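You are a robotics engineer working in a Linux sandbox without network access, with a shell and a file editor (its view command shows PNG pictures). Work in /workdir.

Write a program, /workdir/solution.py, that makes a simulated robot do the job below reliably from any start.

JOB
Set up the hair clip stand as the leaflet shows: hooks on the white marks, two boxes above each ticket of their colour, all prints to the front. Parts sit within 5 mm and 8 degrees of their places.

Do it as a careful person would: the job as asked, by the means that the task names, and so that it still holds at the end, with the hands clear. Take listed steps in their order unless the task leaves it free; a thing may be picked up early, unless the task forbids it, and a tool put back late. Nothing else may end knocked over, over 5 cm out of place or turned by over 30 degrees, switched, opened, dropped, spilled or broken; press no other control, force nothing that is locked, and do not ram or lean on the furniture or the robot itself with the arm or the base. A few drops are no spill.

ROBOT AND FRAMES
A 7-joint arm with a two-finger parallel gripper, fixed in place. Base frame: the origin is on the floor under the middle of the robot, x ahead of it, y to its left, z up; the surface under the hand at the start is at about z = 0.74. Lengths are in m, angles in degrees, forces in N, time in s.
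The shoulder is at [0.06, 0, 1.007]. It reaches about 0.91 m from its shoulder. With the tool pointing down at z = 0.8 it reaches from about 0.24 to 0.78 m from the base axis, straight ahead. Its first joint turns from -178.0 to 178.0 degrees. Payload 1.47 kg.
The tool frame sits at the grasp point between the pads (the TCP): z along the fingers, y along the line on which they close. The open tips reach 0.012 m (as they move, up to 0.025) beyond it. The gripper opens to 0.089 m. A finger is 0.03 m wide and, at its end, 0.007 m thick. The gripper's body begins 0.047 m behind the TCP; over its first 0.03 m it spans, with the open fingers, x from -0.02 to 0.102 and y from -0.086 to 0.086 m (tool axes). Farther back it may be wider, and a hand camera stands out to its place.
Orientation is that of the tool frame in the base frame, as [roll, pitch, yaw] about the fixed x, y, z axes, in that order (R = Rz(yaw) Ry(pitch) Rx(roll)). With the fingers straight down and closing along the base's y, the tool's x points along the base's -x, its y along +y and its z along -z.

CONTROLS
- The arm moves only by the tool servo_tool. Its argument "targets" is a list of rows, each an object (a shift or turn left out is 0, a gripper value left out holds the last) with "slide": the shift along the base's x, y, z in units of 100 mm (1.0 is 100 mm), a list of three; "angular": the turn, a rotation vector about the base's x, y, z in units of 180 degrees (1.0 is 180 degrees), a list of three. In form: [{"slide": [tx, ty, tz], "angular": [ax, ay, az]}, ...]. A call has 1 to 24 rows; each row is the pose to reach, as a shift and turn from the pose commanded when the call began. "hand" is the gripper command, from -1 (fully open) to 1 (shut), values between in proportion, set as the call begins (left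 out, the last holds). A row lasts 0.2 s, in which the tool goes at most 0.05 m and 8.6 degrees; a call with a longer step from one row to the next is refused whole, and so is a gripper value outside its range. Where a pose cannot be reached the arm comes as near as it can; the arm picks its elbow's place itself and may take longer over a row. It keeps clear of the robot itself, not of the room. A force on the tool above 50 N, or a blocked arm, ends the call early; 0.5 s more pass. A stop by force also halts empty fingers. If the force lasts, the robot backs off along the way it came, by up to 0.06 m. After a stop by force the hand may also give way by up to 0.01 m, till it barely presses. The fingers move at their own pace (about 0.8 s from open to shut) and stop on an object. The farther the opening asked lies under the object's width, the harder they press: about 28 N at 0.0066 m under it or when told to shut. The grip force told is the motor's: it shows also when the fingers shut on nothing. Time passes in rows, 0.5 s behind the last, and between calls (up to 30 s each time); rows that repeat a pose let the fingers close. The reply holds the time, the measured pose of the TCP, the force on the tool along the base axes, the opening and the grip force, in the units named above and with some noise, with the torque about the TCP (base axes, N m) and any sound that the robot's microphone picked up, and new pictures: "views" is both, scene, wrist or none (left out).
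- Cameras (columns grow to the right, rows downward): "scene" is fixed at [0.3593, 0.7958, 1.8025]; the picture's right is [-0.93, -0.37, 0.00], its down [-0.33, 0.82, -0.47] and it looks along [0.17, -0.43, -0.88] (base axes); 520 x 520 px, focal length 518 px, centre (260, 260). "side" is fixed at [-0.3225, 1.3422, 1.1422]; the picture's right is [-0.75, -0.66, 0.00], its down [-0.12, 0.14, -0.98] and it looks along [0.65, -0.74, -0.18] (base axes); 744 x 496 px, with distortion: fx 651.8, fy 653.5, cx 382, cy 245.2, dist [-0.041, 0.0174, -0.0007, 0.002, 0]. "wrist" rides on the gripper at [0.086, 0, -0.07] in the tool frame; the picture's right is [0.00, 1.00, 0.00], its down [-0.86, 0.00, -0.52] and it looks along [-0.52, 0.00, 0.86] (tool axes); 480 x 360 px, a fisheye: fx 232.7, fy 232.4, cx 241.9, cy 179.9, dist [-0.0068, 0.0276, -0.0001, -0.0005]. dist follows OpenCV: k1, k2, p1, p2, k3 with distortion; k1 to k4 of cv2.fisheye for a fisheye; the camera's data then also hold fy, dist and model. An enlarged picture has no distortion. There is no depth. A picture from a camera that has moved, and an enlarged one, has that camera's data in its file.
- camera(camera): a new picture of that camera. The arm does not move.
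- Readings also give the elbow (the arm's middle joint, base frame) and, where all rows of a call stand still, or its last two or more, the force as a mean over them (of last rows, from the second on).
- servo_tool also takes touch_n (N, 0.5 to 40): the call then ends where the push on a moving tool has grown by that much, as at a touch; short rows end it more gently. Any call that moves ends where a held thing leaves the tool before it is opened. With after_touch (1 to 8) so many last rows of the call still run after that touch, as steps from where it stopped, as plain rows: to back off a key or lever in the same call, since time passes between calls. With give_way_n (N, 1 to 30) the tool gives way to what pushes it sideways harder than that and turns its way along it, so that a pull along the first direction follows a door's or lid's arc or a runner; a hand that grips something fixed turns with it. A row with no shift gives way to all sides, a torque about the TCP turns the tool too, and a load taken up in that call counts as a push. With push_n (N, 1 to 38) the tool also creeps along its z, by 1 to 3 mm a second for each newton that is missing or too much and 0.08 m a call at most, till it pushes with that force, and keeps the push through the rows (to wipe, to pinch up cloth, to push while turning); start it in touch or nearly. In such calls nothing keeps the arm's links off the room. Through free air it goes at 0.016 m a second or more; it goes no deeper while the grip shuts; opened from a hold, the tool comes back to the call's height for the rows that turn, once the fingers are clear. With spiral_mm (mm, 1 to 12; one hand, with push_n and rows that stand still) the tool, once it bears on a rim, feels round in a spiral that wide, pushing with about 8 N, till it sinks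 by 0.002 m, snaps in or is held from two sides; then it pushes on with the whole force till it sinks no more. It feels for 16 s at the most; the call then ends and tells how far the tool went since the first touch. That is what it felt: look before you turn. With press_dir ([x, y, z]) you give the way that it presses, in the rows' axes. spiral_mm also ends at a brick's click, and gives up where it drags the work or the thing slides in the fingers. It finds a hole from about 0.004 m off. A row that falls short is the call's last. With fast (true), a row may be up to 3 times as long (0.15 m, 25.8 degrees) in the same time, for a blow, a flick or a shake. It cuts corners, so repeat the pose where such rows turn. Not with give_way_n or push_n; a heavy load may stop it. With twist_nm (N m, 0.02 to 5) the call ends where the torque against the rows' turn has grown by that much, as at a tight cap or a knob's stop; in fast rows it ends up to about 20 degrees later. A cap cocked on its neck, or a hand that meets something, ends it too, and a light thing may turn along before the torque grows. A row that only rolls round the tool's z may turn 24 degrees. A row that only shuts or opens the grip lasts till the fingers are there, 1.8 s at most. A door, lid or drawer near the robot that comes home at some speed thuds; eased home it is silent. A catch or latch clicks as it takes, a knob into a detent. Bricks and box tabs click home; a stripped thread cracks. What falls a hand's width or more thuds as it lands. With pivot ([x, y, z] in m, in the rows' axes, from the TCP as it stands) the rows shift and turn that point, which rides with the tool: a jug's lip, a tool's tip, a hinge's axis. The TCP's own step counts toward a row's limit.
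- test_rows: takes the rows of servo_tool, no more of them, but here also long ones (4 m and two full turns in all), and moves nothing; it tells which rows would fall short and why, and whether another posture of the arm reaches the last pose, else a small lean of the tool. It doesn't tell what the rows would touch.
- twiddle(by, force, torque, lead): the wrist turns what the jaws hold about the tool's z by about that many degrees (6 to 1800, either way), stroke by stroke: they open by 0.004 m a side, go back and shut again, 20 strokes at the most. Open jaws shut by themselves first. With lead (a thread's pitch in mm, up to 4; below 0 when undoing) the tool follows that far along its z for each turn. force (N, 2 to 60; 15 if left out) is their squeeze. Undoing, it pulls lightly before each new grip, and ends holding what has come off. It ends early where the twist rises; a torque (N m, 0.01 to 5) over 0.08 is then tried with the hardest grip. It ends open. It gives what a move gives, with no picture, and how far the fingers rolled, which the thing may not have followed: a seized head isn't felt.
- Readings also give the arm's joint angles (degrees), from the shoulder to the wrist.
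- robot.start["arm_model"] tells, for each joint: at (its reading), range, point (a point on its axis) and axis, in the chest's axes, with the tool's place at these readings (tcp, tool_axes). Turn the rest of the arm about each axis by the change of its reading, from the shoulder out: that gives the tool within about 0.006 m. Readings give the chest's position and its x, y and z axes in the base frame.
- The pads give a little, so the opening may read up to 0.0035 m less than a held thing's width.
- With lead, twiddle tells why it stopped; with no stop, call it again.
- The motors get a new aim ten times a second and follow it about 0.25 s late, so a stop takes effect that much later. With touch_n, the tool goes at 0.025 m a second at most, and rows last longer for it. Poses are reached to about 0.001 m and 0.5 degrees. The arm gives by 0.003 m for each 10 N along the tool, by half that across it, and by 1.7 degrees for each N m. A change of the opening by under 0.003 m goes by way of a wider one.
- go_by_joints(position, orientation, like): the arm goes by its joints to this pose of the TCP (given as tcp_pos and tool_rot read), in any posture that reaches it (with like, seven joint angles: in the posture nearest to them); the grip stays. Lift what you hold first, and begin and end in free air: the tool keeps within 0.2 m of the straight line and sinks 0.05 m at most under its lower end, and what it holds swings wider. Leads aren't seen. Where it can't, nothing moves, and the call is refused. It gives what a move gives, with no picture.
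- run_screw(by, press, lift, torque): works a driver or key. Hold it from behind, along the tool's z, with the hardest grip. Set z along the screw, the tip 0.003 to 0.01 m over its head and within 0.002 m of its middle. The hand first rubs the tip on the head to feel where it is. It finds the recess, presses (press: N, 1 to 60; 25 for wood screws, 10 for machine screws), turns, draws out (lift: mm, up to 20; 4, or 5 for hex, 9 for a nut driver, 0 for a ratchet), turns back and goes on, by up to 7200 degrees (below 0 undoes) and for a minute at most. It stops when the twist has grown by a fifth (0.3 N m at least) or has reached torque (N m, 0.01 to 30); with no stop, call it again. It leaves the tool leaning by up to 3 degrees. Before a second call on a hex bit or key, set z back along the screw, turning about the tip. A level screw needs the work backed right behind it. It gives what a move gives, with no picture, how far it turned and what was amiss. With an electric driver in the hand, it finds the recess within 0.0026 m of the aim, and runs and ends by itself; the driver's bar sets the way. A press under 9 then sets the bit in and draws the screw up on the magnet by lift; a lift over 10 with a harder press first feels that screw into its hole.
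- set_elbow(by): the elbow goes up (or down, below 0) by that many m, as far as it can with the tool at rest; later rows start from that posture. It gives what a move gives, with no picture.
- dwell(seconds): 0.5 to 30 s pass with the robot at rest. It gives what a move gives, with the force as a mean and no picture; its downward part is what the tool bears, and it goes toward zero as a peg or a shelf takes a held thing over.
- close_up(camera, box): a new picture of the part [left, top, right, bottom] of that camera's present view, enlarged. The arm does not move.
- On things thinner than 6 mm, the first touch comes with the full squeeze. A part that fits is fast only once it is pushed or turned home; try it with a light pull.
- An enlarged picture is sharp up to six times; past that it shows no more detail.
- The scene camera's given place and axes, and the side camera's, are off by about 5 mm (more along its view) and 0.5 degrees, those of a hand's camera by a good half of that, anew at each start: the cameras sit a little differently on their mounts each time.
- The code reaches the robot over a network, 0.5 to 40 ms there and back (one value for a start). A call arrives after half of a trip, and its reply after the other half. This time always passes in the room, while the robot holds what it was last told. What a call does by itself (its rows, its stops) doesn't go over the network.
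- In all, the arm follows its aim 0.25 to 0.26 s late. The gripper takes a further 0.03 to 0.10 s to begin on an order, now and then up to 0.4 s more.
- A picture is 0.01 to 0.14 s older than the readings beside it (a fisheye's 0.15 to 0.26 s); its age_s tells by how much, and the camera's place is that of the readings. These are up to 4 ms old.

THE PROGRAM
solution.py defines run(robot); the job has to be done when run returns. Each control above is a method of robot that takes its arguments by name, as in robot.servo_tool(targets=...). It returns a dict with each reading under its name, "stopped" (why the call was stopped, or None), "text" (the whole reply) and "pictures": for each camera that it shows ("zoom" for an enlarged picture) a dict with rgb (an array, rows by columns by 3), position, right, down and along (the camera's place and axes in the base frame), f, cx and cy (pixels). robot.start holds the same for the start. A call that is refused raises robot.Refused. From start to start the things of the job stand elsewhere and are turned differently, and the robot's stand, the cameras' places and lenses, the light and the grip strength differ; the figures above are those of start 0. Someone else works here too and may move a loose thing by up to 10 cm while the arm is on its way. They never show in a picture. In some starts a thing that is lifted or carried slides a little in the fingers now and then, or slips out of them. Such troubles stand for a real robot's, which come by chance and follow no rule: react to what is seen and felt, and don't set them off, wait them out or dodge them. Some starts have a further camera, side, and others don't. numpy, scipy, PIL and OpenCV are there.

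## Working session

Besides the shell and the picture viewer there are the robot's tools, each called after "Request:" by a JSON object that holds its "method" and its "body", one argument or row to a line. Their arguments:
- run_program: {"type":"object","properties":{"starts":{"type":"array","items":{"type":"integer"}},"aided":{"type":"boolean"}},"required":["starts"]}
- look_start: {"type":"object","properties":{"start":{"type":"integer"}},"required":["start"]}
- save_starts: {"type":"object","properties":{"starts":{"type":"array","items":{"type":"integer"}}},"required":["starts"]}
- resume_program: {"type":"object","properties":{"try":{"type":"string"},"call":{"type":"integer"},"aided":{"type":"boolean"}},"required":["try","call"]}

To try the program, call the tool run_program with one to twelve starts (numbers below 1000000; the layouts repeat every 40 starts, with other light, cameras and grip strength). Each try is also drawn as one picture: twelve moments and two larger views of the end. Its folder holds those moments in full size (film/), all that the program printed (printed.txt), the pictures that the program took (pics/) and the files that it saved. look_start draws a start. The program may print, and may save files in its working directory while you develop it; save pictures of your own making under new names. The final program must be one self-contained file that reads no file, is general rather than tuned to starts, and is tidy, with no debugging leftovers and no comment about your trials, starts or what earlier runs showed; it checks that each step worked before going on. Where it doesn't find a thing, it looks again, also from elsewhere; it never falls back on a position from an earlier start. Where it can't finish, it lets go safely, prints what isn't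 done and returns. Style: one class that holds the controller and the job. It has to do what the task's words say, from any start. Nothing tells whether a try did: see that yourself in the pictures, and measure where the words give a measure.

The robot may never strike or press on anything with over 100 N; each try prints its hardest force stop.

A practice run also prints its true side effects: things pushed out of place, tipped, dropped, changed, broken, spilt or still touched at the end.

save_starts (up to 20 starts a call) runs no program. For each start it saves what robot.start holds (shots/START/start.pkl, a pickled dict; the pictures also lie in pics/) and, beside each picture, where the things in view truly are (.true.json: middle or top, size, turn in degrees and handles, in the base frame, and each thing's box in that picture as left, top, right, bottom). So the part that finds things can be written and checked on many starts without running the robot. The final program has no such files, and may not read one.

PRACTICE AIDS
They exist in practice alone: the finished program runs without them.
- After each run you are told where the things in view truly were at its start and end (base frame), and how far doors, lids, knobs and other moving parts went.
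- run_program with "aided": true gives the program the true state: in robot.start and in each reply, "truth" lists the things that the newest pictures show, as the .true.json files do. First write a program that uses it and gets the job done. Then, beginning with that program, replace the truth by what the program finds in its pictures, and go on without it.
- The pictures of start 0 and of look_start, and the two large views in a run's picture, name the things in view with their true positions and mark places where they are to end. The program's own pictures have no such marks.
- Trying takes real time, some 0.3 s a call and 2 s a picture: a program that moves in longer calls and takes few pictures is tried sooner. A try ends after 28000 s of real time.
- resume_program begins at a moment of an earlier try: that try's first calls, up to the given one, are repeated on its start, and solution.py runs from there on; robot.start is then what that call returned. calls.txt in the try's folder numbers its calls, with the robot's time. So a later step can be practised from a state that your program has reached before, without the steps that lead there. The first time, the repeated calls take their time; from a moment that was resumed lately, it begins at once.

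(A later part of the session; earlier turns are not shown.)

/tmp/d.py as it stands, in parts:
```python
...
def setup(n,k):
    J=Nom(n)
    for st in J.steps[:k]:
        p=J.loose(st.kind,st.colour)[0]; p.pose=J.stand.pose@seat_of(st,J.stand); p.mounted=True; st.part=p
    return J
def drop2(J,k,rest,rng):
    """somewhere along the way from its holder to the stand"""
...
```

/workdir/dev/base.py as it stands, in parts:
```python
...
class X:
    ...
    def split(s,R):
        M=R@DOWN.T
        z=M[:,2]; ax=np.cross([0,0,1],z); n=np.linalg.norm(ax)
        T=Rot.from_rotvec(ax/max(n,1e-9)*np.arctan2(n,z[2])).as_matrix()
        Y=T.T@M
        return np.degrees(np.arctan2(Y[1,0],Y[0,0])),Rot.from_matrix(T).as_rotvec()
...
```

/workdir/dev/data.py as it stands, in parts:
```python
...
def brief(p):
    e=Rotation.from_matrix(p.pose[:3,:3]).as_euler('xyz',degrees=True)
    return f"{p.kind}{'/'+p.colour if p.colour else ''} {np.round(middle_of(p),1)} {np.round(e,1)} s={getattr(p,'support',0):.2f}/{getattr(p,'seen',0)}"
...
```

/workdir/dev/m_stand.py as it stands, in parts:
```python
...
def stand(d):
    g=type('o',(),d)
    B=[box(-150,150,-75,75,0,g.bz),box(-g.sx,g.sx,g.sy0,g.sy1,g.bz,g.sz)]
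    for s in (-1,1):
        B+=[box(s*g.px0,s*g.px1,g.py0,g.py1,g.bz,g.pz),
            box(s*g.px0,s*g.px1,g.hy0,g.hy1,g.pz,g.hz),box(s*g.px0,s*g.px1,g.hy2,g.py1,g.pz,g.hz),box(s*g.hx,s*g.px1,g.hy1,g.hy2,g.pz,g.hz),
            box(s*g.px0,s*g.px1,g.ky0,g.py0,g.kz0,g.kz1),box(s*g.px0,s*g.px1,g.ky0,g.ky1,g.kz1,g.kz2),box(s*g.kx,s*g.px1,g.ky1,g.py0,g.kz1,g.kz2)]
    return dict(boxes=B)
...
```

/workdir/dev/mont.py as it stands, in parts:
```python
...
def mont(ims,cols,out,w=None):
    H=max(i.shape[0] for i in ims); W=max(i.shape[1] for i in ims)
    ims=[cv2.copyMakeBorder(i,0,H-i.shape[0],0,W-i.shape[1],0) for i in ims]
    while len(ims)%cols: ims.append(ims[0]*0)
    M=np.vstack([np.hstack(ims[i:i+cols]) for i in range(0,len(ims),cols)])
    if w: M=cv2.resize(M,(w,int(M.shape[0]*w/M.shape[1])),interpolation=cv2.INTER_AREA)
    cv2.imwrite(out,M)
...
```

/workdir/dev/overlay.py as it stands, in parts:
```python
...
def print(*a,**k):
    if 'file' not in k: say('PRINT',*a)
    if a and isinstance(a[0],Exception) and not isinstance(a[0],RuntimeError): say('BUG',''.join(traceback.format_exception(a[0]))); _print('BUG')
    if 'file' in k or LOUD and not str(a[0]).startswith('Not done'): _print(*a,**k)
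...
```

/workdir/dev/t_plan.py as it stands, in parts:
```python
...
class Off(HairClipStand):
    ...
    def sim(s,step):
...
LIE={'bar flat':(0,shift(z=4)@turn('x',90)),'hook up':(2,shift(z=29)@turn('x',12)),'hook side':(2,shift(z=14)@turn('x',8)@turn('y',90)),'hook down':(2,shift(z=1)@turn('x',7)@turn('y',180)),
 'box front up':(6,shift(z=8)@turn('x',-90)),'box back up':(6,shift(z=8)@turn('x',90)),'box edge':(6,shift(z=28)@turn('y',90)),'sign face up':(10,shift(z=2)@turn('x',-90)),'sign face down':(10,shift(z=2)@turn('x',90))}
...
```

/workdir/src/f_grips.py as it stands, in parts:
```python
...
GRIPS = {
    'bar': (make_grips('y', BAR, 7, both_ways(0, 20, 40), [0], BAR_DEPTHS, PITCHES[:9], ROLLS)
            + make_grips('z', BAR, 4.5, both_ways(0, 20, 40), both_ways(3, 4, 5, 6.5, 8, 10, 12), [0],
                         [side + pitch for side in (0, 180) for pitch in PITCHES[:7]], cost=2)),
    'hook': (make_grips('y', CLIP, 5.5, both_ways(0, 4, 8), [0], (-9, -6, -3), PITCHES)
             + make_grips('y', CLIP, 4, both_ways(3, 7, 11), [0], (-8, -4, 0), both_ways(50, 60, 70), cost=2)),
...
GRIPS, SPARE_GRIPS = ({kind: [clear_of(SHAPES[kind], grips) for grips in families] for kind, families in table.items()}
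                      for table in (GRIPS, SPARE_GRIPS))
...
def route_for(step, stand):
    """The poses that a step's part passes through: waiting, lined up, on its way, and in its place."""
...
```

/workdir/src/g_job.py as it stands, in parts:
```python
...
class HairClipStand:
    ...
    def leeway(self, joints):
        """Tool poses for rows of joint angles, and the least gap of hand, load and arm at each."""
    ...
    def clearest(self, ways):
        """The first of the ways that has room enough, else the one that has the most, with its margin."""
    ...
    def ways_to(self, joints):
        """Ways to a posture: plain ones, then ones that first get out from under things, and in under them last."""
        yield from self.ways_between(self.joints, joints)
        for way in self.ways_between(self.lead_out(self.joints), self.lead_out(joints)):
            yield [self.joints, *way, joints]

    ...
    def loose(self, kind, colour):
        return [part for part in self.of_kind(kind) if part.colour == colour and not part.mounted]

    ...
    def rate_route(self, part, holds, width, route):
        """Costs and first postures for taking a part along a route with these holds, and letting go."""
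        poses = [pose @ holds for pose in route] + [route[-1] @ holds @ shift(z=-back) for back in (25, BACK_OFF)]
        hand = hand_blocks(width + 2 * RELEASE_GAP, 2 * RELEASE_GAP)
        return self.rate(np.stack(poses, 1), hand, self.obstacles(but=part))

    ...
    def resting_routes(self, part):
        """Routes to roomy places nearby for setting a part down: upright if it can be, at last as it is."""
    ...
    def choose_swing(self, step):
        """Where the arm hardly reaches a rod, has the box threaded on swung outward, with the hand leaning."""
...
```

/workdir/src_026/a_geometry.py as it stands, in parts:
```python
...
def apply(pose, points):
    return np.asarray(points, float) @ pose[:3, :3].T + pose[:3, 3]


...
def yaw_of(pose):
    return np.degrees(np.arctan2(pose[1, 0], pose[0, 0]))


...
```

```bash
cd /workdir && cat > /tmp/f.py <<'EOF'
exec(open('/tmp/d.py').read().split("if __name__")[0])
def case(n,name):
    k,rest=LIE[name]; rng=np.random.default_rng(n+len(name))
    if k==2: k=rng.integers(1,4)
    if k==6: k=rng.integers(4,10)
    J=setup(n,k); st,p,w=drop2(J,k,rest,rng)
    if st.kind=='box': J.choose_swing(st)
    return J,st,p
def go(s,q):
    w,m=s.clearest(s.ways_to(q))
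    if m<0.3:
        P,g=s.leeway(np.array(w)); print('  held',s.held and s.held.kind,'m',round(m,2),'gaps',np.round(g,1))
        for j,p in zip(w,P): print('     ',np.round(j),np.round(p[:3,3]),np.round(p[:3,2],2))
        raise RuntimeError('no clear way')
    s.joints=q; s.worst=min(s.worst,m)
if __name__=='__main__':
    Off.go=go
    for a in sys.argv[1:]:
        n,name=a.split(' ',1); J,st,p=case(int(n),name); print(a,J.sim(st),flush=True)
EOF
export OMP_NUM_THREADS=1 OPENBLAS_NUM_THREADS=1; python3 /tmp/f.py '0 box front up' '2 box back up' '8 box back up' '1 box front up' '4 hook down' > /tmp/o0 & python3 /tmp/f.py '5 sign face up' '9 sign face up' '20 sign face up' '7 bar flat' '19 bar flat' > /tmp/o1; wait; cat /tmp/o0 /tmp/o1
```

```text
  held box m 0.3 gaps [ 0.8 40. ]
      [ -5.  27.   0. 110.  -0.  43. -96.] [604. -52. 799.] [ 0. -0. -1.]
      [ 3. 50.  0. 66. -0. 64. 93.] [734.  40. 829.] [ 0.  0. -1.]
0 box front up FAIL no clear way [6.6] m1.14 3s
  held box m -2.18 gaps [ 5. 40. 40.]
      [ 50.  55. -80. 134.  89.  49. 117.] [ 487. -233.  801.] [ 0.31 -0.14 -0.94]
      [-59.  -9.   0.  88.  17. 112.  59.] [ 306. -263. 1200.] [ 0.14  0.31 -0.94]
      [-56.   0.   0. 141.  22.  52.  43.] [ 306. -263.  831.] [ 0.14  0.31 -0.94]
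2 box back up FAIL no clear way [-50.0, 9.0] m0.35 7s
  held None m -0.07 gaps [-0.2 40.  40.   6.8]
      [ 11.  47.   0.  83. -60.  78. 130.] [670. -87. 838.] [ 0.   -0.87 -0.5 ]
      [ 11.  41.   0.  84. -59.  81. 125.] [670. -87. 900.] [ 0.   -0.87 -0.5 ]
      [-15.  35.   0.  79.   0.  66.  75.] [ 670. -169.  900.] [ 0. -0. -1.]
      [-15.  37.   0.  81.   0.  62.  75.] [ 670. -169.  867.] [ 0. -0. -1.]
8 box back up FAIL no clear way [25.6] m1.02 5s
  held box m -11.9 gaps [ 17.7 -33.3]
      [ 14.   9.   0. 136. -17.  52. -29.] [425.  48. 801.] [-0.19 -0.28 -0.94]
      [  2. -19.   0. 174.  -9. -46.   4.] [ 481.   51. 1008.] [ 0.93  0.15 -0.34]
1 box front up FAIL no clear way [3.6, 14.4] m1.02 3s
  held hook m 0.25 gaps [ 5.2 12.7 30.1 40.  40.  40. ]
      [ 18.   3.   0. 148. 104.  12.  59.] [472. 107. 812.] [ 0.44  0.35 -0.83]
      [ 28.  -3.   0. 152. 115.   6.  56.] [429. 149. 822.] [ 0.44  0.35 -0.83]
      [ 21. -32.   0. 160.  28.  21. 138.] [429. 149. 960.] [ 0.44  0.35 -0.83]
      [  -8.   48.    0.   66.   62.   87. -114.] [720. 116. 960.] [ 0.    0.89 -0.46]
      [  -8.   56.    0.   67.   63.   82. -123.] [720. 116. 860.] [ 0.    0.89 -0.46]
      [  -8.   56.    0.   67.   63.   82. -123.] [720. 116. 860.] [ 0.    0.89 -0.46]
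4 hook down FAIL no clear way [15.0] m0.88 4s
  held sign m -0.28 gaps [-0.8 40. ]
      [-25.  28.   0. 114.  34.  84. -65.] [442. -31. 815.] [-0.3   0.75 -0.59]
      [ 27.   0.   0.  79.   0. 100.   9.] [ 466.  203. 1190.] [ 0.  0. -1.]
5 sign face up FAIL no clear way [13.1, 19.2] m1.14 2s
  held sign m -0.83 gaps [-2.3 40. ]
      [-34.  51.   0.  76.  40.  93. -66.] [ 576. -156.  817.] [-0.06  0.81 -0.58]
      [ 7.  3.  0. 83.  0. 74. -1.] [ 616.   73. 1193.] [ 0.34  0.05 -0.94]
9 sign face up FAIL no clear way [11.9, 22.4] m1.03 5s
  held sign m 0.24 gaps [ 0.7 40.  40. ]
      [-19.  48.   0.  81.  -9. 109.  94.] [ 426. -170.  816.] [-0.84  0.12 -0.53]
      [-19.  41.   0.  79. -10. 118.  93.] [ 426. -170.  900.] [-0.84  0.12 -0.53]
      [ 28. -10.   0.  95.  17.  84. -58.] [ 430.  278. 1193.] [ 0.02  0.34 -0.94]
20 sign face up FAIL no clear way [18.9, 19.1] m1.07 1s
  held bar m -0.22 gaps [10.2 15.  40. ]
      [  38.   57.    0.   61.    6.   71. -149.] [562. 418. 780.] [-0.17 -0.01 -0.98]
      [  38.   52.    0.   50.    5.   87. -148.] [562. 418. 900.] [-0.17 -0.01 -0.98]
      [-25.  34.  40.  92.  74.  75. 152.] [ 627.  288. 1096.] [-0.07  1.   -0.  ]
7 bar flat FAIL no clear way [14.9] m0.80 5s
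  held bar m 0.04 gaps [11.3 30.5 40.  40. ]
      [ 35.  31.   0. 109. -15.  35.  69.] [538. 314. 780.] [ 0.16 -0.06 -0.98]
      [ 37.  23.   0. 110. -13.  42.  68.] [528. 317. 839.] [ 0.16 -0.06 -0.98]
      [ -4. -20.   0. 148. 108.  69. -42.] [ 504.  159. 1096.] [ 0.53  0.85 -0.  ]
      [ -4. -20.   0. 148. 108.  69. -42.] [ 504.  159. 1096.] [ 0.53  0.85 -0.  ]
19 bar flat FAIL no clear way [-25.0, 15.1] m1.14 3s
```

```bash
cd /workdir && cat > /tmp/g.py <<'EOF'
exec(open('/tmp/f.py').read().split("if __name__")[0])
_pick=Off.pick
def pick(s,part,route,spare=False):
    print('   pick',brief(part),'->',np.round(apply(route[-1],part.shape.middle)),np.round(route[-1][2,:3],2)); _pick(s,part,route,spare); print('     hold',s.held_width,np.round(s.hold[:3,3]),np.round(s.hold[:3,2],2))
Off.pick=pick
for a in sys.argv[1:]:
    n,name=a.split(' ',1); J,st,p=case(int(n),name); print(a,'stand',np.round(J.stand.pose[:3,3]),round(yaw_of(J.stand.pose)),brief(p)); print(J.sim(st),flush=True); why(J,p)
    route=route_for(st,J.stand)
    print('   route ok',[(int(g.width),int(np.isfinite(J.rate_route(p,g.holds,g.width,route)[0]).sum())) for g in GRIPS[p.kind][-2:]])
EOF
export OMP_NUM_THREADS=1 OPENBLAS_NUM_THREADS=1; python3 /tmp/g.py '1 bar flat' '23 box back up' > /tmp/o0 & python3 /tmp/g.py '10 hook down' '0 hook down' '21 bar flat' > /tmp/o1; wait; cat /tmp/o0 /tmp/o1 | grep -v "bar 8.0"
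```

```text
Traceback (most recent call last):
Traceback (most recent call last):
  File "/tmp/g.py", line 1, in <module>
    exec(open('/tmp/f.py').read().split("if __name__")[0])
    ~~~~^^^^^^^^^^^^^^^^^^^^^^^^^^^^^^^^^^^^^^^^^^^^^^^^^^
  File "<string>", line 1
    exec(open('/tmp/d.py').read().split("
                                        ^
SyntaxError: unterminated string literal (detected at line 1)
  File "/tmp/g.py", line 1, in <module>
    exec(open('/tmp/f.py').read().split("if __name__")[0])
    ~~~~^^^^^^^^^^^^^^^^^^^^^^^^^^^^^^^^^^^^^^^^^^^^^^^^^^
  File "<string>", line 1
    exec(open('/tmp/d.py').read().split("
                                        ^
SyntaxError: unterminated string literal (detected at line 1)
```

```bash
cd /workdir && python3 - <<'EOF'
d=open('/tmp/d.py').read(); f=open('/tmp/f.py').read()
lib=d.split("if __name__")[0]+f.split('\n',1)[1].split("\nif __name__")[0]+'\n'
open('dev/t_drop.py','w').write(lib)
H="exec(open('/workdir/dev/t_drop.py').read())\n"
open('/tmp/d.py','w').write(H+"if __name__"+d.split("if __name__")[1])
open('/tmp/f.py','w').write(H+"if __name__"+f.split("\nif __name__")[1])
open('/tmp/g.py','w').write(H+open('/tmp/g.py').read().split('\n',1)[1])
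EOF
export OMP_NUM_THREADS=1 OPENBLAS_NUM_THREADS=1; python3 /tmp/g.py '1 bar flat' '23 box back up' > /tmp/o0 & python3 /tmp/g.py '10 hook down' '0 hook down' '21 bar flat' > /tmp/o1; wait; cat /tmp/o0 /tmp/o1 | grep -v "bar 8.0"
```

```text
Traceback (most recent call last):
  File "<stdin>", line 7, in <module>
IndexError: list index out of range
```

```bash
cd /workdir && cat > /tmp/g.py <<'EOF'
exec(open('/workdir/dev/t_drop.py').read())
_pick=Off.pick
def pick(s,part,route,spare=False):
    print('   pick',brief(part),'->',np.round(apply(route[-1],part.shape.middle)),np.round(route[-1][2,:3],2)); _pick(s,part,route,spare); print('     hold',s.held_width,np.round(s.hold[:3,3]),np.round(s.hold[:3,2],2))
Off.pick=pick
for a in sys.argv[1:]:
    n,name=a.split(' ',1); J,st,p=case(int(n),name); print(a,'stand',np.round(J.stand.pose[:3,3]),round(yaw_of(J.stand.pose)),brief(p)); print(J.sim(st),flush=True); why(J,p)
    route=route_for(st,J.stand)
    print('   route ok',[(int(g.width),int(np.isfinite(J.rate_route(p,g.holds,g.width,route)[0]).sum())) for g in GRIPS[p.kind][-2:]])
EOF
export OMP_NUM_THREADS=1 OPENBLAS_NUM_THREADS=1; python3 /tmp/g.py '1 bar flat' '23 box back up' > /tmp/o0 & python3 /tmp/g.py '10 hook down' '0 hook down' '21 bar flat' > /tmp/o1; wait; cat /tmp/o0 /tmp/o1 | grep -v "bar 8.0"
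```

```text
1 bar flat stand [585. 154. 740.] -81 bar [524.4 533.6 744. ] [90.  0. -2.] s=0.00/0
   pick bar [500.9 525.  744. ] [90.  0. -2.] s=0.00/0 -> [420. 140. 750.] [0. 1. 0.]
     hold 22.0 [ 0. 25. -0.] [-0. -1.  0.]
   pick bar [420. 140. 744.] [90.  0. 88.] s=0.00/0 -> [420. 140. 750.] [0. 1. 0.]
     hold 22.0 [ 0. 25. -0.] [-0. -1.  0.]
   pick bar [420. 140. 744.] [90.  0. 88.] s=0.00/0 -> [420. 140. 750.] [0. 1. 0.]
     hold 22.0 [ 0. 25. -0.] [-0. -1.  0.]
   pick bar [420. 140. 744.] [90.  0. 88.] s=0.00/0 -> [615. 159. 901.] [0. 0. 1.]
FAIL no grip [-25.0, 6.5, 6.5, 6.5] m1.14 70s
   bar 22.0 1520 760 760 ik:760 others:140 self:140 12:140 30:140 60:140 lift:140 rate:140
   bar 22.0 1856 928 928 ik:928 others:120 self:120 12:120 30:120 60:120 lift:120 rate:120
   route ok [(8, 40), (22, 553)]
23 box back up stand [478. 326. 740.] 179 box/purple [357.2  -9.4 748. ] [ 90.    0.  -58.2] s=0.00/0
   pick box/purple [370.2  64.5 748. ] [ 90.    0.  -58.2] s=0.00/0 -> [478. 334. 855.] [0. 0. 1.]
FAIL no grip [-25.0, -25.0, -25.0, -25.0] m1.14 20s
   box 56.0 776 208 208 ik:170 others:20 self:20 12:20 30:20 60:19 lift:19 rate:0
   box 56.0 256 128 128 ik:120 others:44 self:44 12:44 30:44 60:44 lift:44 rate:0
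   box 56.0 1800 702 702 ik:669 others:49 self:49 12:49 30:49 60:49 lift:49 rate:5
   box 16.0 874 0 0 ik:0 others:0 self:0 12:0 30:0 60:0 lift:0
   box 2.0 72 0 0 ik:0 others:0 self:0 12:0 30:0 60:0 lift:0
   box 72.0 158 80 80 ik:80 others:10 self:10 12:10 30:10 60:10 lift:10 rate:10
   route ok [(56, 281), (56, 0)]
10 hook down stand [424. 149. 740.] 104 hook [436.8 354.4 750.1] [ 173.    0. -140.] s=0.00/0
   pick hook [436.8 354.4 750.1] [ 173.    0. -140.] s=0.00/0 -> [720.  80. 794.] [ 0. -1.  0.]
     hold 3.5 [  0. -52. -38.] [-0.    0.46  0.89]
   pick hook [720.   80.  787.9] [-90.   0.   0.] s=0.00/0 -> [720.  80. 794.] [ 0. -1.  0.]
     hold 3.5 [  0. -57. -31.] [-0.    0.73  0.68]
   pick hook [720.   80.  787.9] [-90.   0.   0.] s=0.00/0 -> [720.  80. 794.] [ 0. -1.  0.]
     hold 3.5 [  0. -57. -31.] [-0.    0.73  0.68]
   pick hook [720.   80.  787.9] [-90.   0.   0.] s=0.00/0 -> [720.  80. 794.] [ 0. -1.  0.]
     hold 3.5 [  0. -57. -31.] [-0.    0.73  0.68]
   pick hook [720.   80.  787.9] [-90.   0.   0.] s=0.00/0 -> [454.  69. 902.] [0. 0. 1.]
FAIL no grip [9.6, 6.5, 6.5, 6.5] m1.06 33s
   hook 15.6 258 0 0 ik:0 others:0 self:0 12:0 30:0 60:0 lift:0
   hook 15.6 132 0 0 ik:0 others:0 self:0 12:0 30:0 60:0 lift:0
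   hook 15.6 762 0 0 ik:0 others:0 self:0 12:0 30:0 60:0 lift:0
   hook 26.0 1810 458 458 ik:363 others:43 self:43 12:39 30:38 60:37 lift:37 rate:32
   hook 26.0 104 0 0 ik:0 others:0 self:0 12:0 30:0 60:0 lift:0
   hook 3.5 228 80 80 ik:54 others:42 self:42 12:42 30:42 60:42 lift:42 rate:34
   route ok [(15, 167), (15, 11)]
0 hook down stand [575. 263. 740.] -172 hook [490.8 364.1 750.1] [173.    0.  137.1] s=0.00/0
FAIL no drag [] m9.00 1s
   hook 15.6 258 0 0 ik:0 others:0 self:0 12:0 30:0 60:0 lift:0
   hook 15.6 132 0 0 ik:0 others:0 self:0 12:0 30:0 60:0 lift:0
   hook 15.6 762 52 52 ik:52 others:0 self:0 12:0 30:0 60:0 lift:0
   hook 26.0 1810 754 656 ik:522 others:0 self:0 12:0 30:0 60:0 lift:0
   hook 26.0 104 0 0 ik:0 others:0 self:0 12:0 30:0 60:0 lift:0
   hook 3.5 228 140 140 ik:140 others:0 self:0 12:0 30:0 60:0 lift:0
   route ok [(15, 127), (15, 11)]
21 bar flat stand [533. 158. 740.] 92 bar [514.4 674.1 744. ] [ 90.    0.  150.6] s=0.00/0
FAIL no drag [] m9.00 7s
   bar 22.0 1520 760 0 ik:0 others:0 self:0 12:0 30:0 60:0 lift:0
   bar 22.0 1856 928 0 ik:0 others:0 self:0 12:0 30:0 60:0 lift:0
   route ok [(8, 40), (22, 157)]
```

```bash
cd /workdir && cat > /tmp/h.py <<'EOF'
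exec(open('/workdir/dev/t_drop.py').read())
ims=[]
for n in (10,23,0,1,21,16):
    J=setup(n,2); im=np.zeros((420,420,3),np.uint8); px=lambda p:tuple(int(x) for x in (210-p[1]/4,330-p[0]/4))
    for b in J.bare: cv2.circle(im,px(b),1,(0,90,0),-1)
    cv2.polylines(im,[np.array([px(p) for p in J.table])],True,(0,200,0))
    for p in J.parts:
        for b in p.shape.blocks: cv2.polylines(im,[np.array([px(q) for q in apply(p.pose,[(b[i,0],b[j,1],0) for i,j in((0,0),(0,1),(1,1),(1,0))])])],True,(255,255,255))
    p=J.loose('hook',None)[0]; S={tuple(np.round(apply(r[-1],p.shape.middle)[:2])) for r in J.resting_routes(p)}
    for s in S: cv2.circle(im,px(s),3,(0,0,255),-1)
    cv2.circle(im,px(J.arm.shoulder),5,(255,0,0),-1); cv2.circle(im,px(J.arm.shoulder),170,(255,0,0),1); cv2.putText(im,f'{n} {J.known} {len(S)}',(5,20),0,0.6,(0,255,255)); ims.append(im)
mont(ims,3,'v/a.png')
EOF
python3 /tmp/h.py
```

```text
(no output)
```

View /workdir/v/a.png

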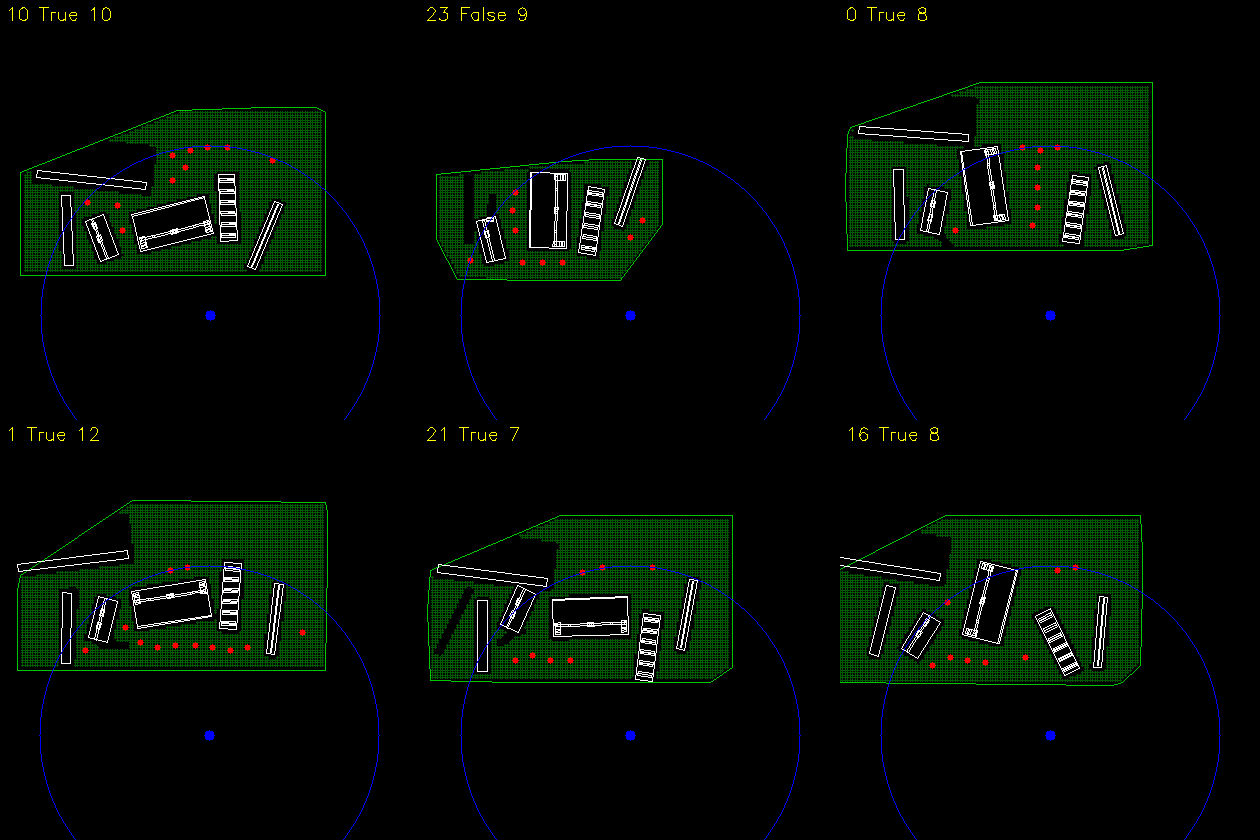

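```bash
cd /workdir; ls; wc -l src/*.py dev/*.py; cat src/a_geometry.py src/b_shapes.py
```

```text
__pycache__
build.sh
dev
layouts.py
pics
runs
shots
solution.py
src
src_015
src_019
src_026
start0
v
   208 src/a_geometry.py
   118 src/b_shapes.py
    43 src/c_vision.py
   121 src/d_fit.py
   106 src/e_fallen.py
   222 src/e_find.py
   210 src/f_grips.py
   921 src/g_job.py
     4 src/z_run.py
    62 dev/base.py
    53 dev/data.py
     8 dev/ed.py
     3 dev/env.py
    28 dev/geo.py
    10 dev/ins.py
     9 dev/judge.py
    19 dev/kin.py
    19 dev/m_hook.py
    24 dev/m_hook2.py
    18 dev/m_stand.py
    14 dev/m_stand2.py
   108 dev/meas.py
    14 dev/mont.py
   123 dev/overlay.py
    46 dev/shapefit.py
    10 dev/sheet.py
    30 dev/t_drop.py
    18 dev/t_fallen.py
   129 dev/t_plan.py
    17 dev/x_bias.py
    16 dev/x_calib.py
    21 dev/x_dragtest.py
    39 dev/x_drop.py
    21 dev/x_insp.py
    10 dev/x_leaf.py
    14 dev/x_print.py
    32 dev/x_resume.py
     7 dev/x_upto.py
  2875 total
"""Sets up the hair clip stand: bar, hooks, two rows of boxes, header sign.

Lengths are in mm and angles in degrees; a pose is a 4 x 4 matrix in the base frame.
Parts are found by their colours in views from above, measured by fitting their edges in
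the hand camera's pictures, and looked at again before each grasp and after each release.
"""
import itertools
from collections import Counter, defaultdict
from types import SimpleNamespace as Record

import cv2
import numpy as np
from scipy.spatial.transform import Rotation

TABLE_Z = 740.0


# ---------------------------------------------------------------- geometry

def shift(x=0.0, y=0.0, z=0.0):
    pose = np.eye(4)
    pose[:3, 3] = x, y, z
    return pose


def turn(axis, degrees):
    pose = np.eye(4)
    pose[:3, :3] = Rotation.from_euler(axis, degrees, degrees=True).as_matrix()
    return pose


def from_step(step):
    """The pose for a shift (mm) and a rotation vector (radians)."""
    pose = shift(*step[:3])
    pose[:3, :3] = Rotation.from_rotvec(step[3:]).as_matrix()
    return pose


def to_step(pose):
    return np.r_[pose[:3, 3], Rotation.from_matrix(pose[:3, :3]).as_rotvec()]


def invert(pose):
    return np.linalg.inv(pose)


def apply(pose, points):
    return np.asarray(points, float) @ pose[:3, :3].T + pose[:3, 3]


def unit(vectors):
    return vectors / np.maximum(np.linalg.norm(vectors, axis=-1, keepdims=True), 1e-9)


def difference(a, b):
    """How far apart two poses are: (mm, degrees)."""
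    step = to_step(invert(a) @ b)
    return np.linalg.norm(step[:3]), np.degrees(np.linalg.norm(step[3:]))


def yaw_of(pose):
    return np.degrees(np.arctan2(pose[1, 0], pose[0, 0]))


def blend(a, b, share):
    return a @ from_step(share * to_step(invert(a) @ b))


def spread_out(points, spacing):
    """The points in their order, but for those that lie within the spacing of an earlier one."""
    kept = []
    while len(points):
        kept.append(points[0])
        points = points[np.linalg.norm(points - points[0], axis=1) > spacing]
    return kept


def block(x0, x1, y0, y1, z0, z1):
    """A cuboid as its low and its high corner."""
    return np.sort(np.array([[x0, y0, z0], [x1, y1, z1]], float), axis=0)


def solids(pose, blocks):
    """Cuboids set at a pose, as the poses of their middles and their half sizes."""
    blocks = np.asarray(blocks)
    middles = np.tile(np.eye(4), (len(blocks), 1, 1))
    middles[:, :3, 3] = blocks.mean(1)
    return pose[..., None, :, :] @ middles, (blocks[:, 1] - blocks[:, 0]) / 2


def distance_to(points, obstacles):
    """Distances of points (..., 3) to each obstacle (..., obstacles)."""
    poses, halves = obstacles
    local = (points @ np.concatenate(poses[:, :3, :3], axis=1)).reshape(points.shape[:-1] + halves.shape)
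    local -= np.einsum('oji,oj->oi', poses[:, :3, :3], poses[:, :3, 3])
    return np.linalg.norm(np.maximum(np.abs(local) - halves, 0), axis=-1)


def clearance(poses, blocks, obstacles, enough=40.0):
    """For each pose, the least gap between the blocks set there and the obstacles."""
    middles, halves = solids(np.asarray(poses), blocks)
    near = distance_to(middles[..., :3, 3], obstacles) - np.linalg.norm(halves, axis=1)[:, None] < enough
    which, own, other = np.nonzero(near)
    a, b, half_a, half_b = middles[which, own], obstacles[0][other], halves[own], obstacles[1][other]
    rot = a[:, :3, :3].transpose(0, 2, 1) @ b[:, :3, :3]
    off = np.einsum('nji,nj->ni', a[:, :3, :3], b[:, :3, 3] - a[:, :3, 3])
    size = np.abs(rot)
    gap = np.maximum((np.abs(off) - half_a - np.einsum('nij,nj->ni', size, half_b)).max(1),
                     (np.abs(np.einsum('nji,nj->ni', rot, off)) - half_b
                      - np.einsum('nji,nj->ni', size, half_a)).max(1))
    for i, j in itertools.product(range(3), repeat=2):
        i1, i2, j1, j2 = (i + 1) % 3, (i + 2) % 3, (j + 1) % 3, (j + 2) % 3
        length = np.hypot(rot[:, i1, j], rot[:, i2, j])
        apart = (np.abs(off[:, i2] * rot[:, i1, j] - off[:, i1] * rot[:, i2, j])
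                 - half_a[:, i1] * size[:, i2, j] - half_a[:, i2] * size[:, i1, j]
                 - half_b[:, j1] * size[:, i, j2] - half_b[:, j2] * size[:, i, j1])
        gap = np.where(length > 0.05, np.maximum(gap, apart / np.maximum(length, 0.05)), gap)
    least = np.full(len(middles), enough, float)
    np.minimum.at(least, which, gap)
    return least


def hidden(points, eye, blocks):
    """Which points have one of the blocks between them and the eye."""
    ray = eye - points
    ray = np.where(np.abs(ray) < 1e-6, 1e-6, ray)[:, None]
    low = (blocks[:, 0] + 0.2 - points[:, None]) / ray
    high = (blocks[:, 1] - 0.2 - points[:, None]) / ray
    enter, leave = np.minimum(low, high).max(2), np.maximum(low, high).min(2)
    return ((enter < leave) & (leave > 0) & (enter < 1)).any(1)


# ---------------------------------------------------------------- arm

def read_arm(start):
    """The arm's joint axes and tool at the start readings, in the base frame."""
    model, chest, tool = start['arm_model'], np.eye(4), np.eye(4)
    chest[:3, :3], chest[:3, 3] = np.transpose(start['chest axes']), np.multiply(start['chest position'], 1000)
    tool[:3, :3] = Rotation.from_matrix(np.transpose(model['tool_axes'])).as_matrix()
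    tool[:3, 3] = np.multiply(model['tcp'], 1000)
    points = apply(chest, np.multiply(model['point'], 1000))
    return Record(at=np.array(model['at']), limits=np.array(model['range']), points=points, shoulder=points[0],
                  axes=unit(np.array(model['axis']) @ chest[:3, :3].T), tool=chest @ tool)


def forward(arm, joints):
    """Tool poses, joint places and joint axes for rows of joint angles."""
    frame = np.tile(np.eye(4), (len(joints), 1, 1))
    points, axes = [], []
    for point, axis, angle in zip(arm.points, arm.axes, np.radians(joints - arm.at).T[..., None, None]):
        points.append(frame[:, :3, :3] @ point + frame[:, :3, 3])
        axes.append(frame[:, :3, :3] @ axis)
        spin = np.zeros((4, 4))
        spin[:3, :3] = np.cross(np.eye(3), axis)
        spin[:3, 3] = -spin[:3, :3] @ point
        frame = frame @ (np.eye(4) + np.sin(angle) * spin + (1 - np.cos(angle)) * (spin @ spin))
    return frame @ arm.tool, np.stack(points, 1), np.stack(axes, 1)


def inverse(arm, poses, joints):
    """Joint angles for the poses, from a guess whose third joint is kept, and their strain.

    The strain grows near joint limits and the stretched arm, and is infinite out of reach.
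    """
    joints, free = np.array(joints, float), [0, 1, 3, 4, 5, 6]
    for _ in range(25):
        tool, points, axes = forward(arm, joints)
        spin = Rotation.from_matrix(poses[:, :3, :3] @ tool[:, :3, :3].transpose(0, 2, 1)).as_rotvec()
        error = np.hstack([(poses[:, :3, 3] - tool[:, :3, 3]) / 300, spin])
        if np.abs(error).max() < 1e-4:
            break
        rates = np.concatenate([np.cross(axes, tool[:, None, :3, 3] - points) / 300, axes], axis=2)[:, free]
        step = np.linalg.solve(rates @ rates.transpose(0, 2, 1) + 1e-3 * np.eye(6), rates @ error[..., None])[..., 0]
        joints[:, free] += np.degrees(step / np.maximum(1, np.abs(step).max(1, keepdims=True) / 0.5))
        joints[:, 3] = np.maximum(joints[:, 3], 28)
        joints[:, [0, 4, 6]] = (joints[:, [0, 4, 6]] + 180) % 360 - 180
    room = np.minimum(joints - arm.limits[:, 0], arm.limits[:, 1] - joints).min(1)
    strain = (np.maximum(0, 25 - room) / 8 + np.maximum(0, 50 - joints[:, 3]) / 6 + np.abs(joints[:, 2]) / 60
              + np.maximum(0, 25 - joints[:, 5]) / 20 + np.maximum(0, np.abs(joints[:, 4]) - 60) / 30)
    return joints, np.where((np.abs(error).max(1) < 1e-3) & (room > 4), strain, np.inf)


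def postures(arm, poses, swings=(0, -40, 40, -80, 80)):
    """For each pose, the easiest posture among several swings of the elbow, and its strain."""
    poses = np.asarray(poses)
    wrist = poses[:, :3, 3] - 150 * poses[:, :3, 2] - arm.shoulder
    heading = np.degrees(np.arctan2(wrist[:, 1], wrist[:, 0]))
    best, least = np.zeros((len(poses), 7)), np.full(len(poses), np.inf)
    for swing in swings:
        todo = np.nonzero((least > 0.2 + abs(swing) / 60) & (np.linalg.norm(wrist, axis=1) < 760))[0]
        if len(todo):
            guess = np.tile([0.0, 10, swing, 100, 0, 70, 0], (len(todo), 1))
            guess[:, 0] = heading[todo] - 0.7 * swing
            guess[:, 6] = heading[todo] - np.degrees(np.arctan2(-poses[todo, 0, 1], poses[todo, 1, 1])) - 180
            joints, strain = inverse(arm, poses[todo], guess)
            better = strain < least[todo]
            best[todo[better]], least[todo[better]] = joints[better], strain[better]
    return best, least


def arm_clearance(arm, joints, obstacles):
    """The least gap between the arm's links and the obstacles, for rows of joint angles."""
    _, points, _ = forward(arm, joints)
    elbow, wrist, flange = points[:, 3], points[:, 5], points[:, 6]
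    spine = np.stack([elbow + share * (wrist - elbow) for share in (0, 0.25, 0.5, 0.75, 1)] + [flange], 1)
    return distance_to(spine, obstacles).min((1, 2)) - 70


# ---------------------------------------------------------------- shapes

def fingertip(opening):
    """How far the fingertips reach beyond the TCP."""
    return np.sqrt(55 ** 2 - (opening / 2 - 9) ** 2) - 30


def hand_blocks(opening, stroke=0.0):
    """The gripper and its camera in the tool frame, with the room that the fingers sweep in a stroke."""
    pad, inner, tip = opening / 2, (opening - stroke) / 2, fingertip(opening - stroke)
    blocks = [block(-22, 22, -56, 56, -77, -47), block(-40, 40, -56, 56, -175, -77),
              block(-58, -25, -25, 25, -130, -75), block(68, 104, -17, 17, -98, -48),
              block(40, 85, -10, 10, -150, -88)]
    for side in (-1, 1):
        blocks += [block(-15, 15, side * inner, side * (pad + 7.5), tip - 12, tip),
                   block(-16, 16, side * inner, side * (pad + 12), tip - 38, tip - 12),
                   block(-18, 18, side * inner, side * (pad + 21), tip - 50, tip - 38),
                   block(-14, 14, side * inner, side * (pad + 42), -95, tip - 50)]
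    return np.array(blocks)


def inside(points, blocks, margin=0.0):
    """For each point and block, whether the point lies in the block."""
    return ((points[:, None] > blocks[:, 0] - margin) & (points[:, None] < blocks[:, 1] + margin)).all(2)


def make_shape(painted, mirror=(), lines=(), rods=(), unseen=()):
    """A part's model: coloured blocks, and points along the edges that a picture can show.

    mirror lists blocks that are there on both sides of x = 0, rods are (from, to, radius),
    and unseen blocks count for collisions only.
    """
    painted = list(painted) + [(colour, np.sort(b * [side, 1, 1], axis=0)) for colour, b in mirror for side in (-1, 1)]
    blocks = np.array([b for _, b in painted])
    segments = [(a, b, 0, 'line') for a, b in lines]
    segments += [(a, b, side * radius, 'rod') for a, b, radius in rods for side in (-1, 1)]
    for corners in blocks:
        corners = np.array(list(itertools.product(*corners.T)))
        segments += [(corners[i], corners[i | bit], 0, 'block') for i in range(8) for bit in (1, 2, 4) if not i & bit]
    edges = []
    for a, b, radius, sort in segments:
        span = np.subtract(b, a, dtype=float)
        count = int(np.ceil(1.5 * np.sqrt(np.linalg.norm(span))))
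        points = a + (np.arange(count)[:, None] + 0.5) / count * span
        if sort == 'block':
            across = 0.3 * np.eye(3)[span == 0]
            filled = sum(inside(points + np.dot(signs, across), blocks).any(1).astype(int)
                         for signs in itertools.product((-1, 1), repeat=2))
            points = points[(filled % 2 == 1) & (np.linalg.norm(span) > 2.5)]
        edges += [np.r_[point, unit(span), radius, sort == 'line' and a[1] == b[1]] for point in points]
    edges, body = np.array(edges), np.array(list(blocks) + list(unseen))
    middle = (edges[:, :3].min(0) + edges[:, :3].max(0)) / 2
    return Record(blocks=blocks, colours=[colour for colour, _ in painted], body=body, rods=rods,
                  middle=middle, points=edges[:, :3], tangents=edges[:, 3:6], radii=edges[:, 6],
                  on_face=edges[:, 7] > 0)


def ring(radius, y, z):
    points = [(radius * np.cos(a), y, z + radius * np.sin(a)) for a in np.linspace(0, 2 * np.pi, 17)]
    return list(zip(points, points[1:]))


def band(x):
    corners = [(x, -4, -11), (x, -4, 11), (x, 4, 11), (x, 4, -11)]
    return list(zip(corners, corners[1:] + corners[:1]))


NUMBERS = itertools.count()
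MARKS = (-85.0, 0.0, 85.0)
ROD = np.array([(0, -8, -22.8), (0, -78.2, -13.8), (0, -88.8, -9.5)])
HOLE_Z = 88.2

# Every part's front is its -y side. The bar's origin is its middle, a hook's the top of
# its clip, and every other part's the middle of its foot.
SHAPES = {
    'stand': make_shape(
        [('white', block(-150, 150, -70, 75, 0, 10)), ('red', block(-150, 150, -75, -70, 0, 35.7))],
        mirror=[('white', b) for b in (
            block(122.5, 143.2, 34.8, 65.7, 10, 200), block(122.5, 143.2, 46.2, 52.6, 200, 219.5),
            block(122.5, 143.2, 57.8, 65.7, 200, 219.5), block(136.6, 143.2, 52.6, 57.8, 200, 219.5),
            block(122.5, 143.2, 20.4, 34.8, 142.3, 150), block(122.5, 143.2, 20.4, 25.8, 150, 168),
            block(136.6, 143.2, 25.8, 34.8, 150, 168))]),
    'bar': make_shape(
        [('white', block(-4, 4, -4, 4, -11, 11))],
        mirror=[('black', block(4, 81, -4, 4, -11, 11)), ('white', block(81, 89, -4, 4, -11, 11)),
                ('black', block(89, 135, -4, 4, -11, 11))],
        lines=[line for x in MARKS for side in (-4, 4) for line in band(x + side)]),
    'hook': make_shape(
        [('white', block(-13, 13, -7.8, 7.8, -4, 0)), (None, block(-13, 13, -7.8, -4.2, -28.2, -4)),
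         (None, block(-13, 13, 4.2, 7.8, -26.2, -4))],
        rods=[(a, b, 1.75) for a, b in zip(ROD, ROD[1:])],
        unseen=[block(-2, 2, -28, -8, -24, -18), block(-2, 2, -60, -28, -21.5, -14), block(-2, 2, -90, -60, -17.5, -8.5)]),
    'box': make_shape([('own', block(-28, 28, -8, 8, 0, 72)), ('own', block(-28, 28, -1, 1, 72, 100.8))],
                      lines=ring(6.1, -1, HOLE_Z) + ring(6.1, 1, HOLE_Z)),
    'sign': make_shape([('sign', block(-135, 135, -2, 2, 0, 62))]),
    'bar holder': make_shape([('brown', block(-141, 141, -18.5, 18.5, 0, 10))]),
    'hook holder': make_shape([('brown', block(-85, 85, -50, 30, 0, 8)), (None, block(-85, 85, -4, 4, 8, 45))]),
    'carton': make_shape([('brown', block(-33.5, 33.5, -133, 133, 0, 32))]),
    'sign holder': make_shape([('brown', block(-141, 141, -16.5, 16.5, 0, 20))]),
    'leaflet': make_shape([('white', block(-220, 220, -15, 15, 0, 4))],
                          unseen=[block(-230, 230, 21 * k - 22, 150, 0, 47 * (k + 1)) for k in range(6)]),
}


def new_part(kind, pose, colour=None):
    return Record(number=next(NUMBERS), kind=kind, shape=SHAPES[kind], pose=pose, colour=colour,
                  mounted=False, astray=False, came_from=pose)


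def grounded(shape, pose):
    """The pose shifted so that the shape's middle is over the origin and its lowest point level with that."""
    return shift(*-apply(pose, shape.middle)[:2], -apply(pose, shape.points)[:, 2].min()) @ pose


def middle_of(part):
    return apply(part.pose, part.shape.middle)
```

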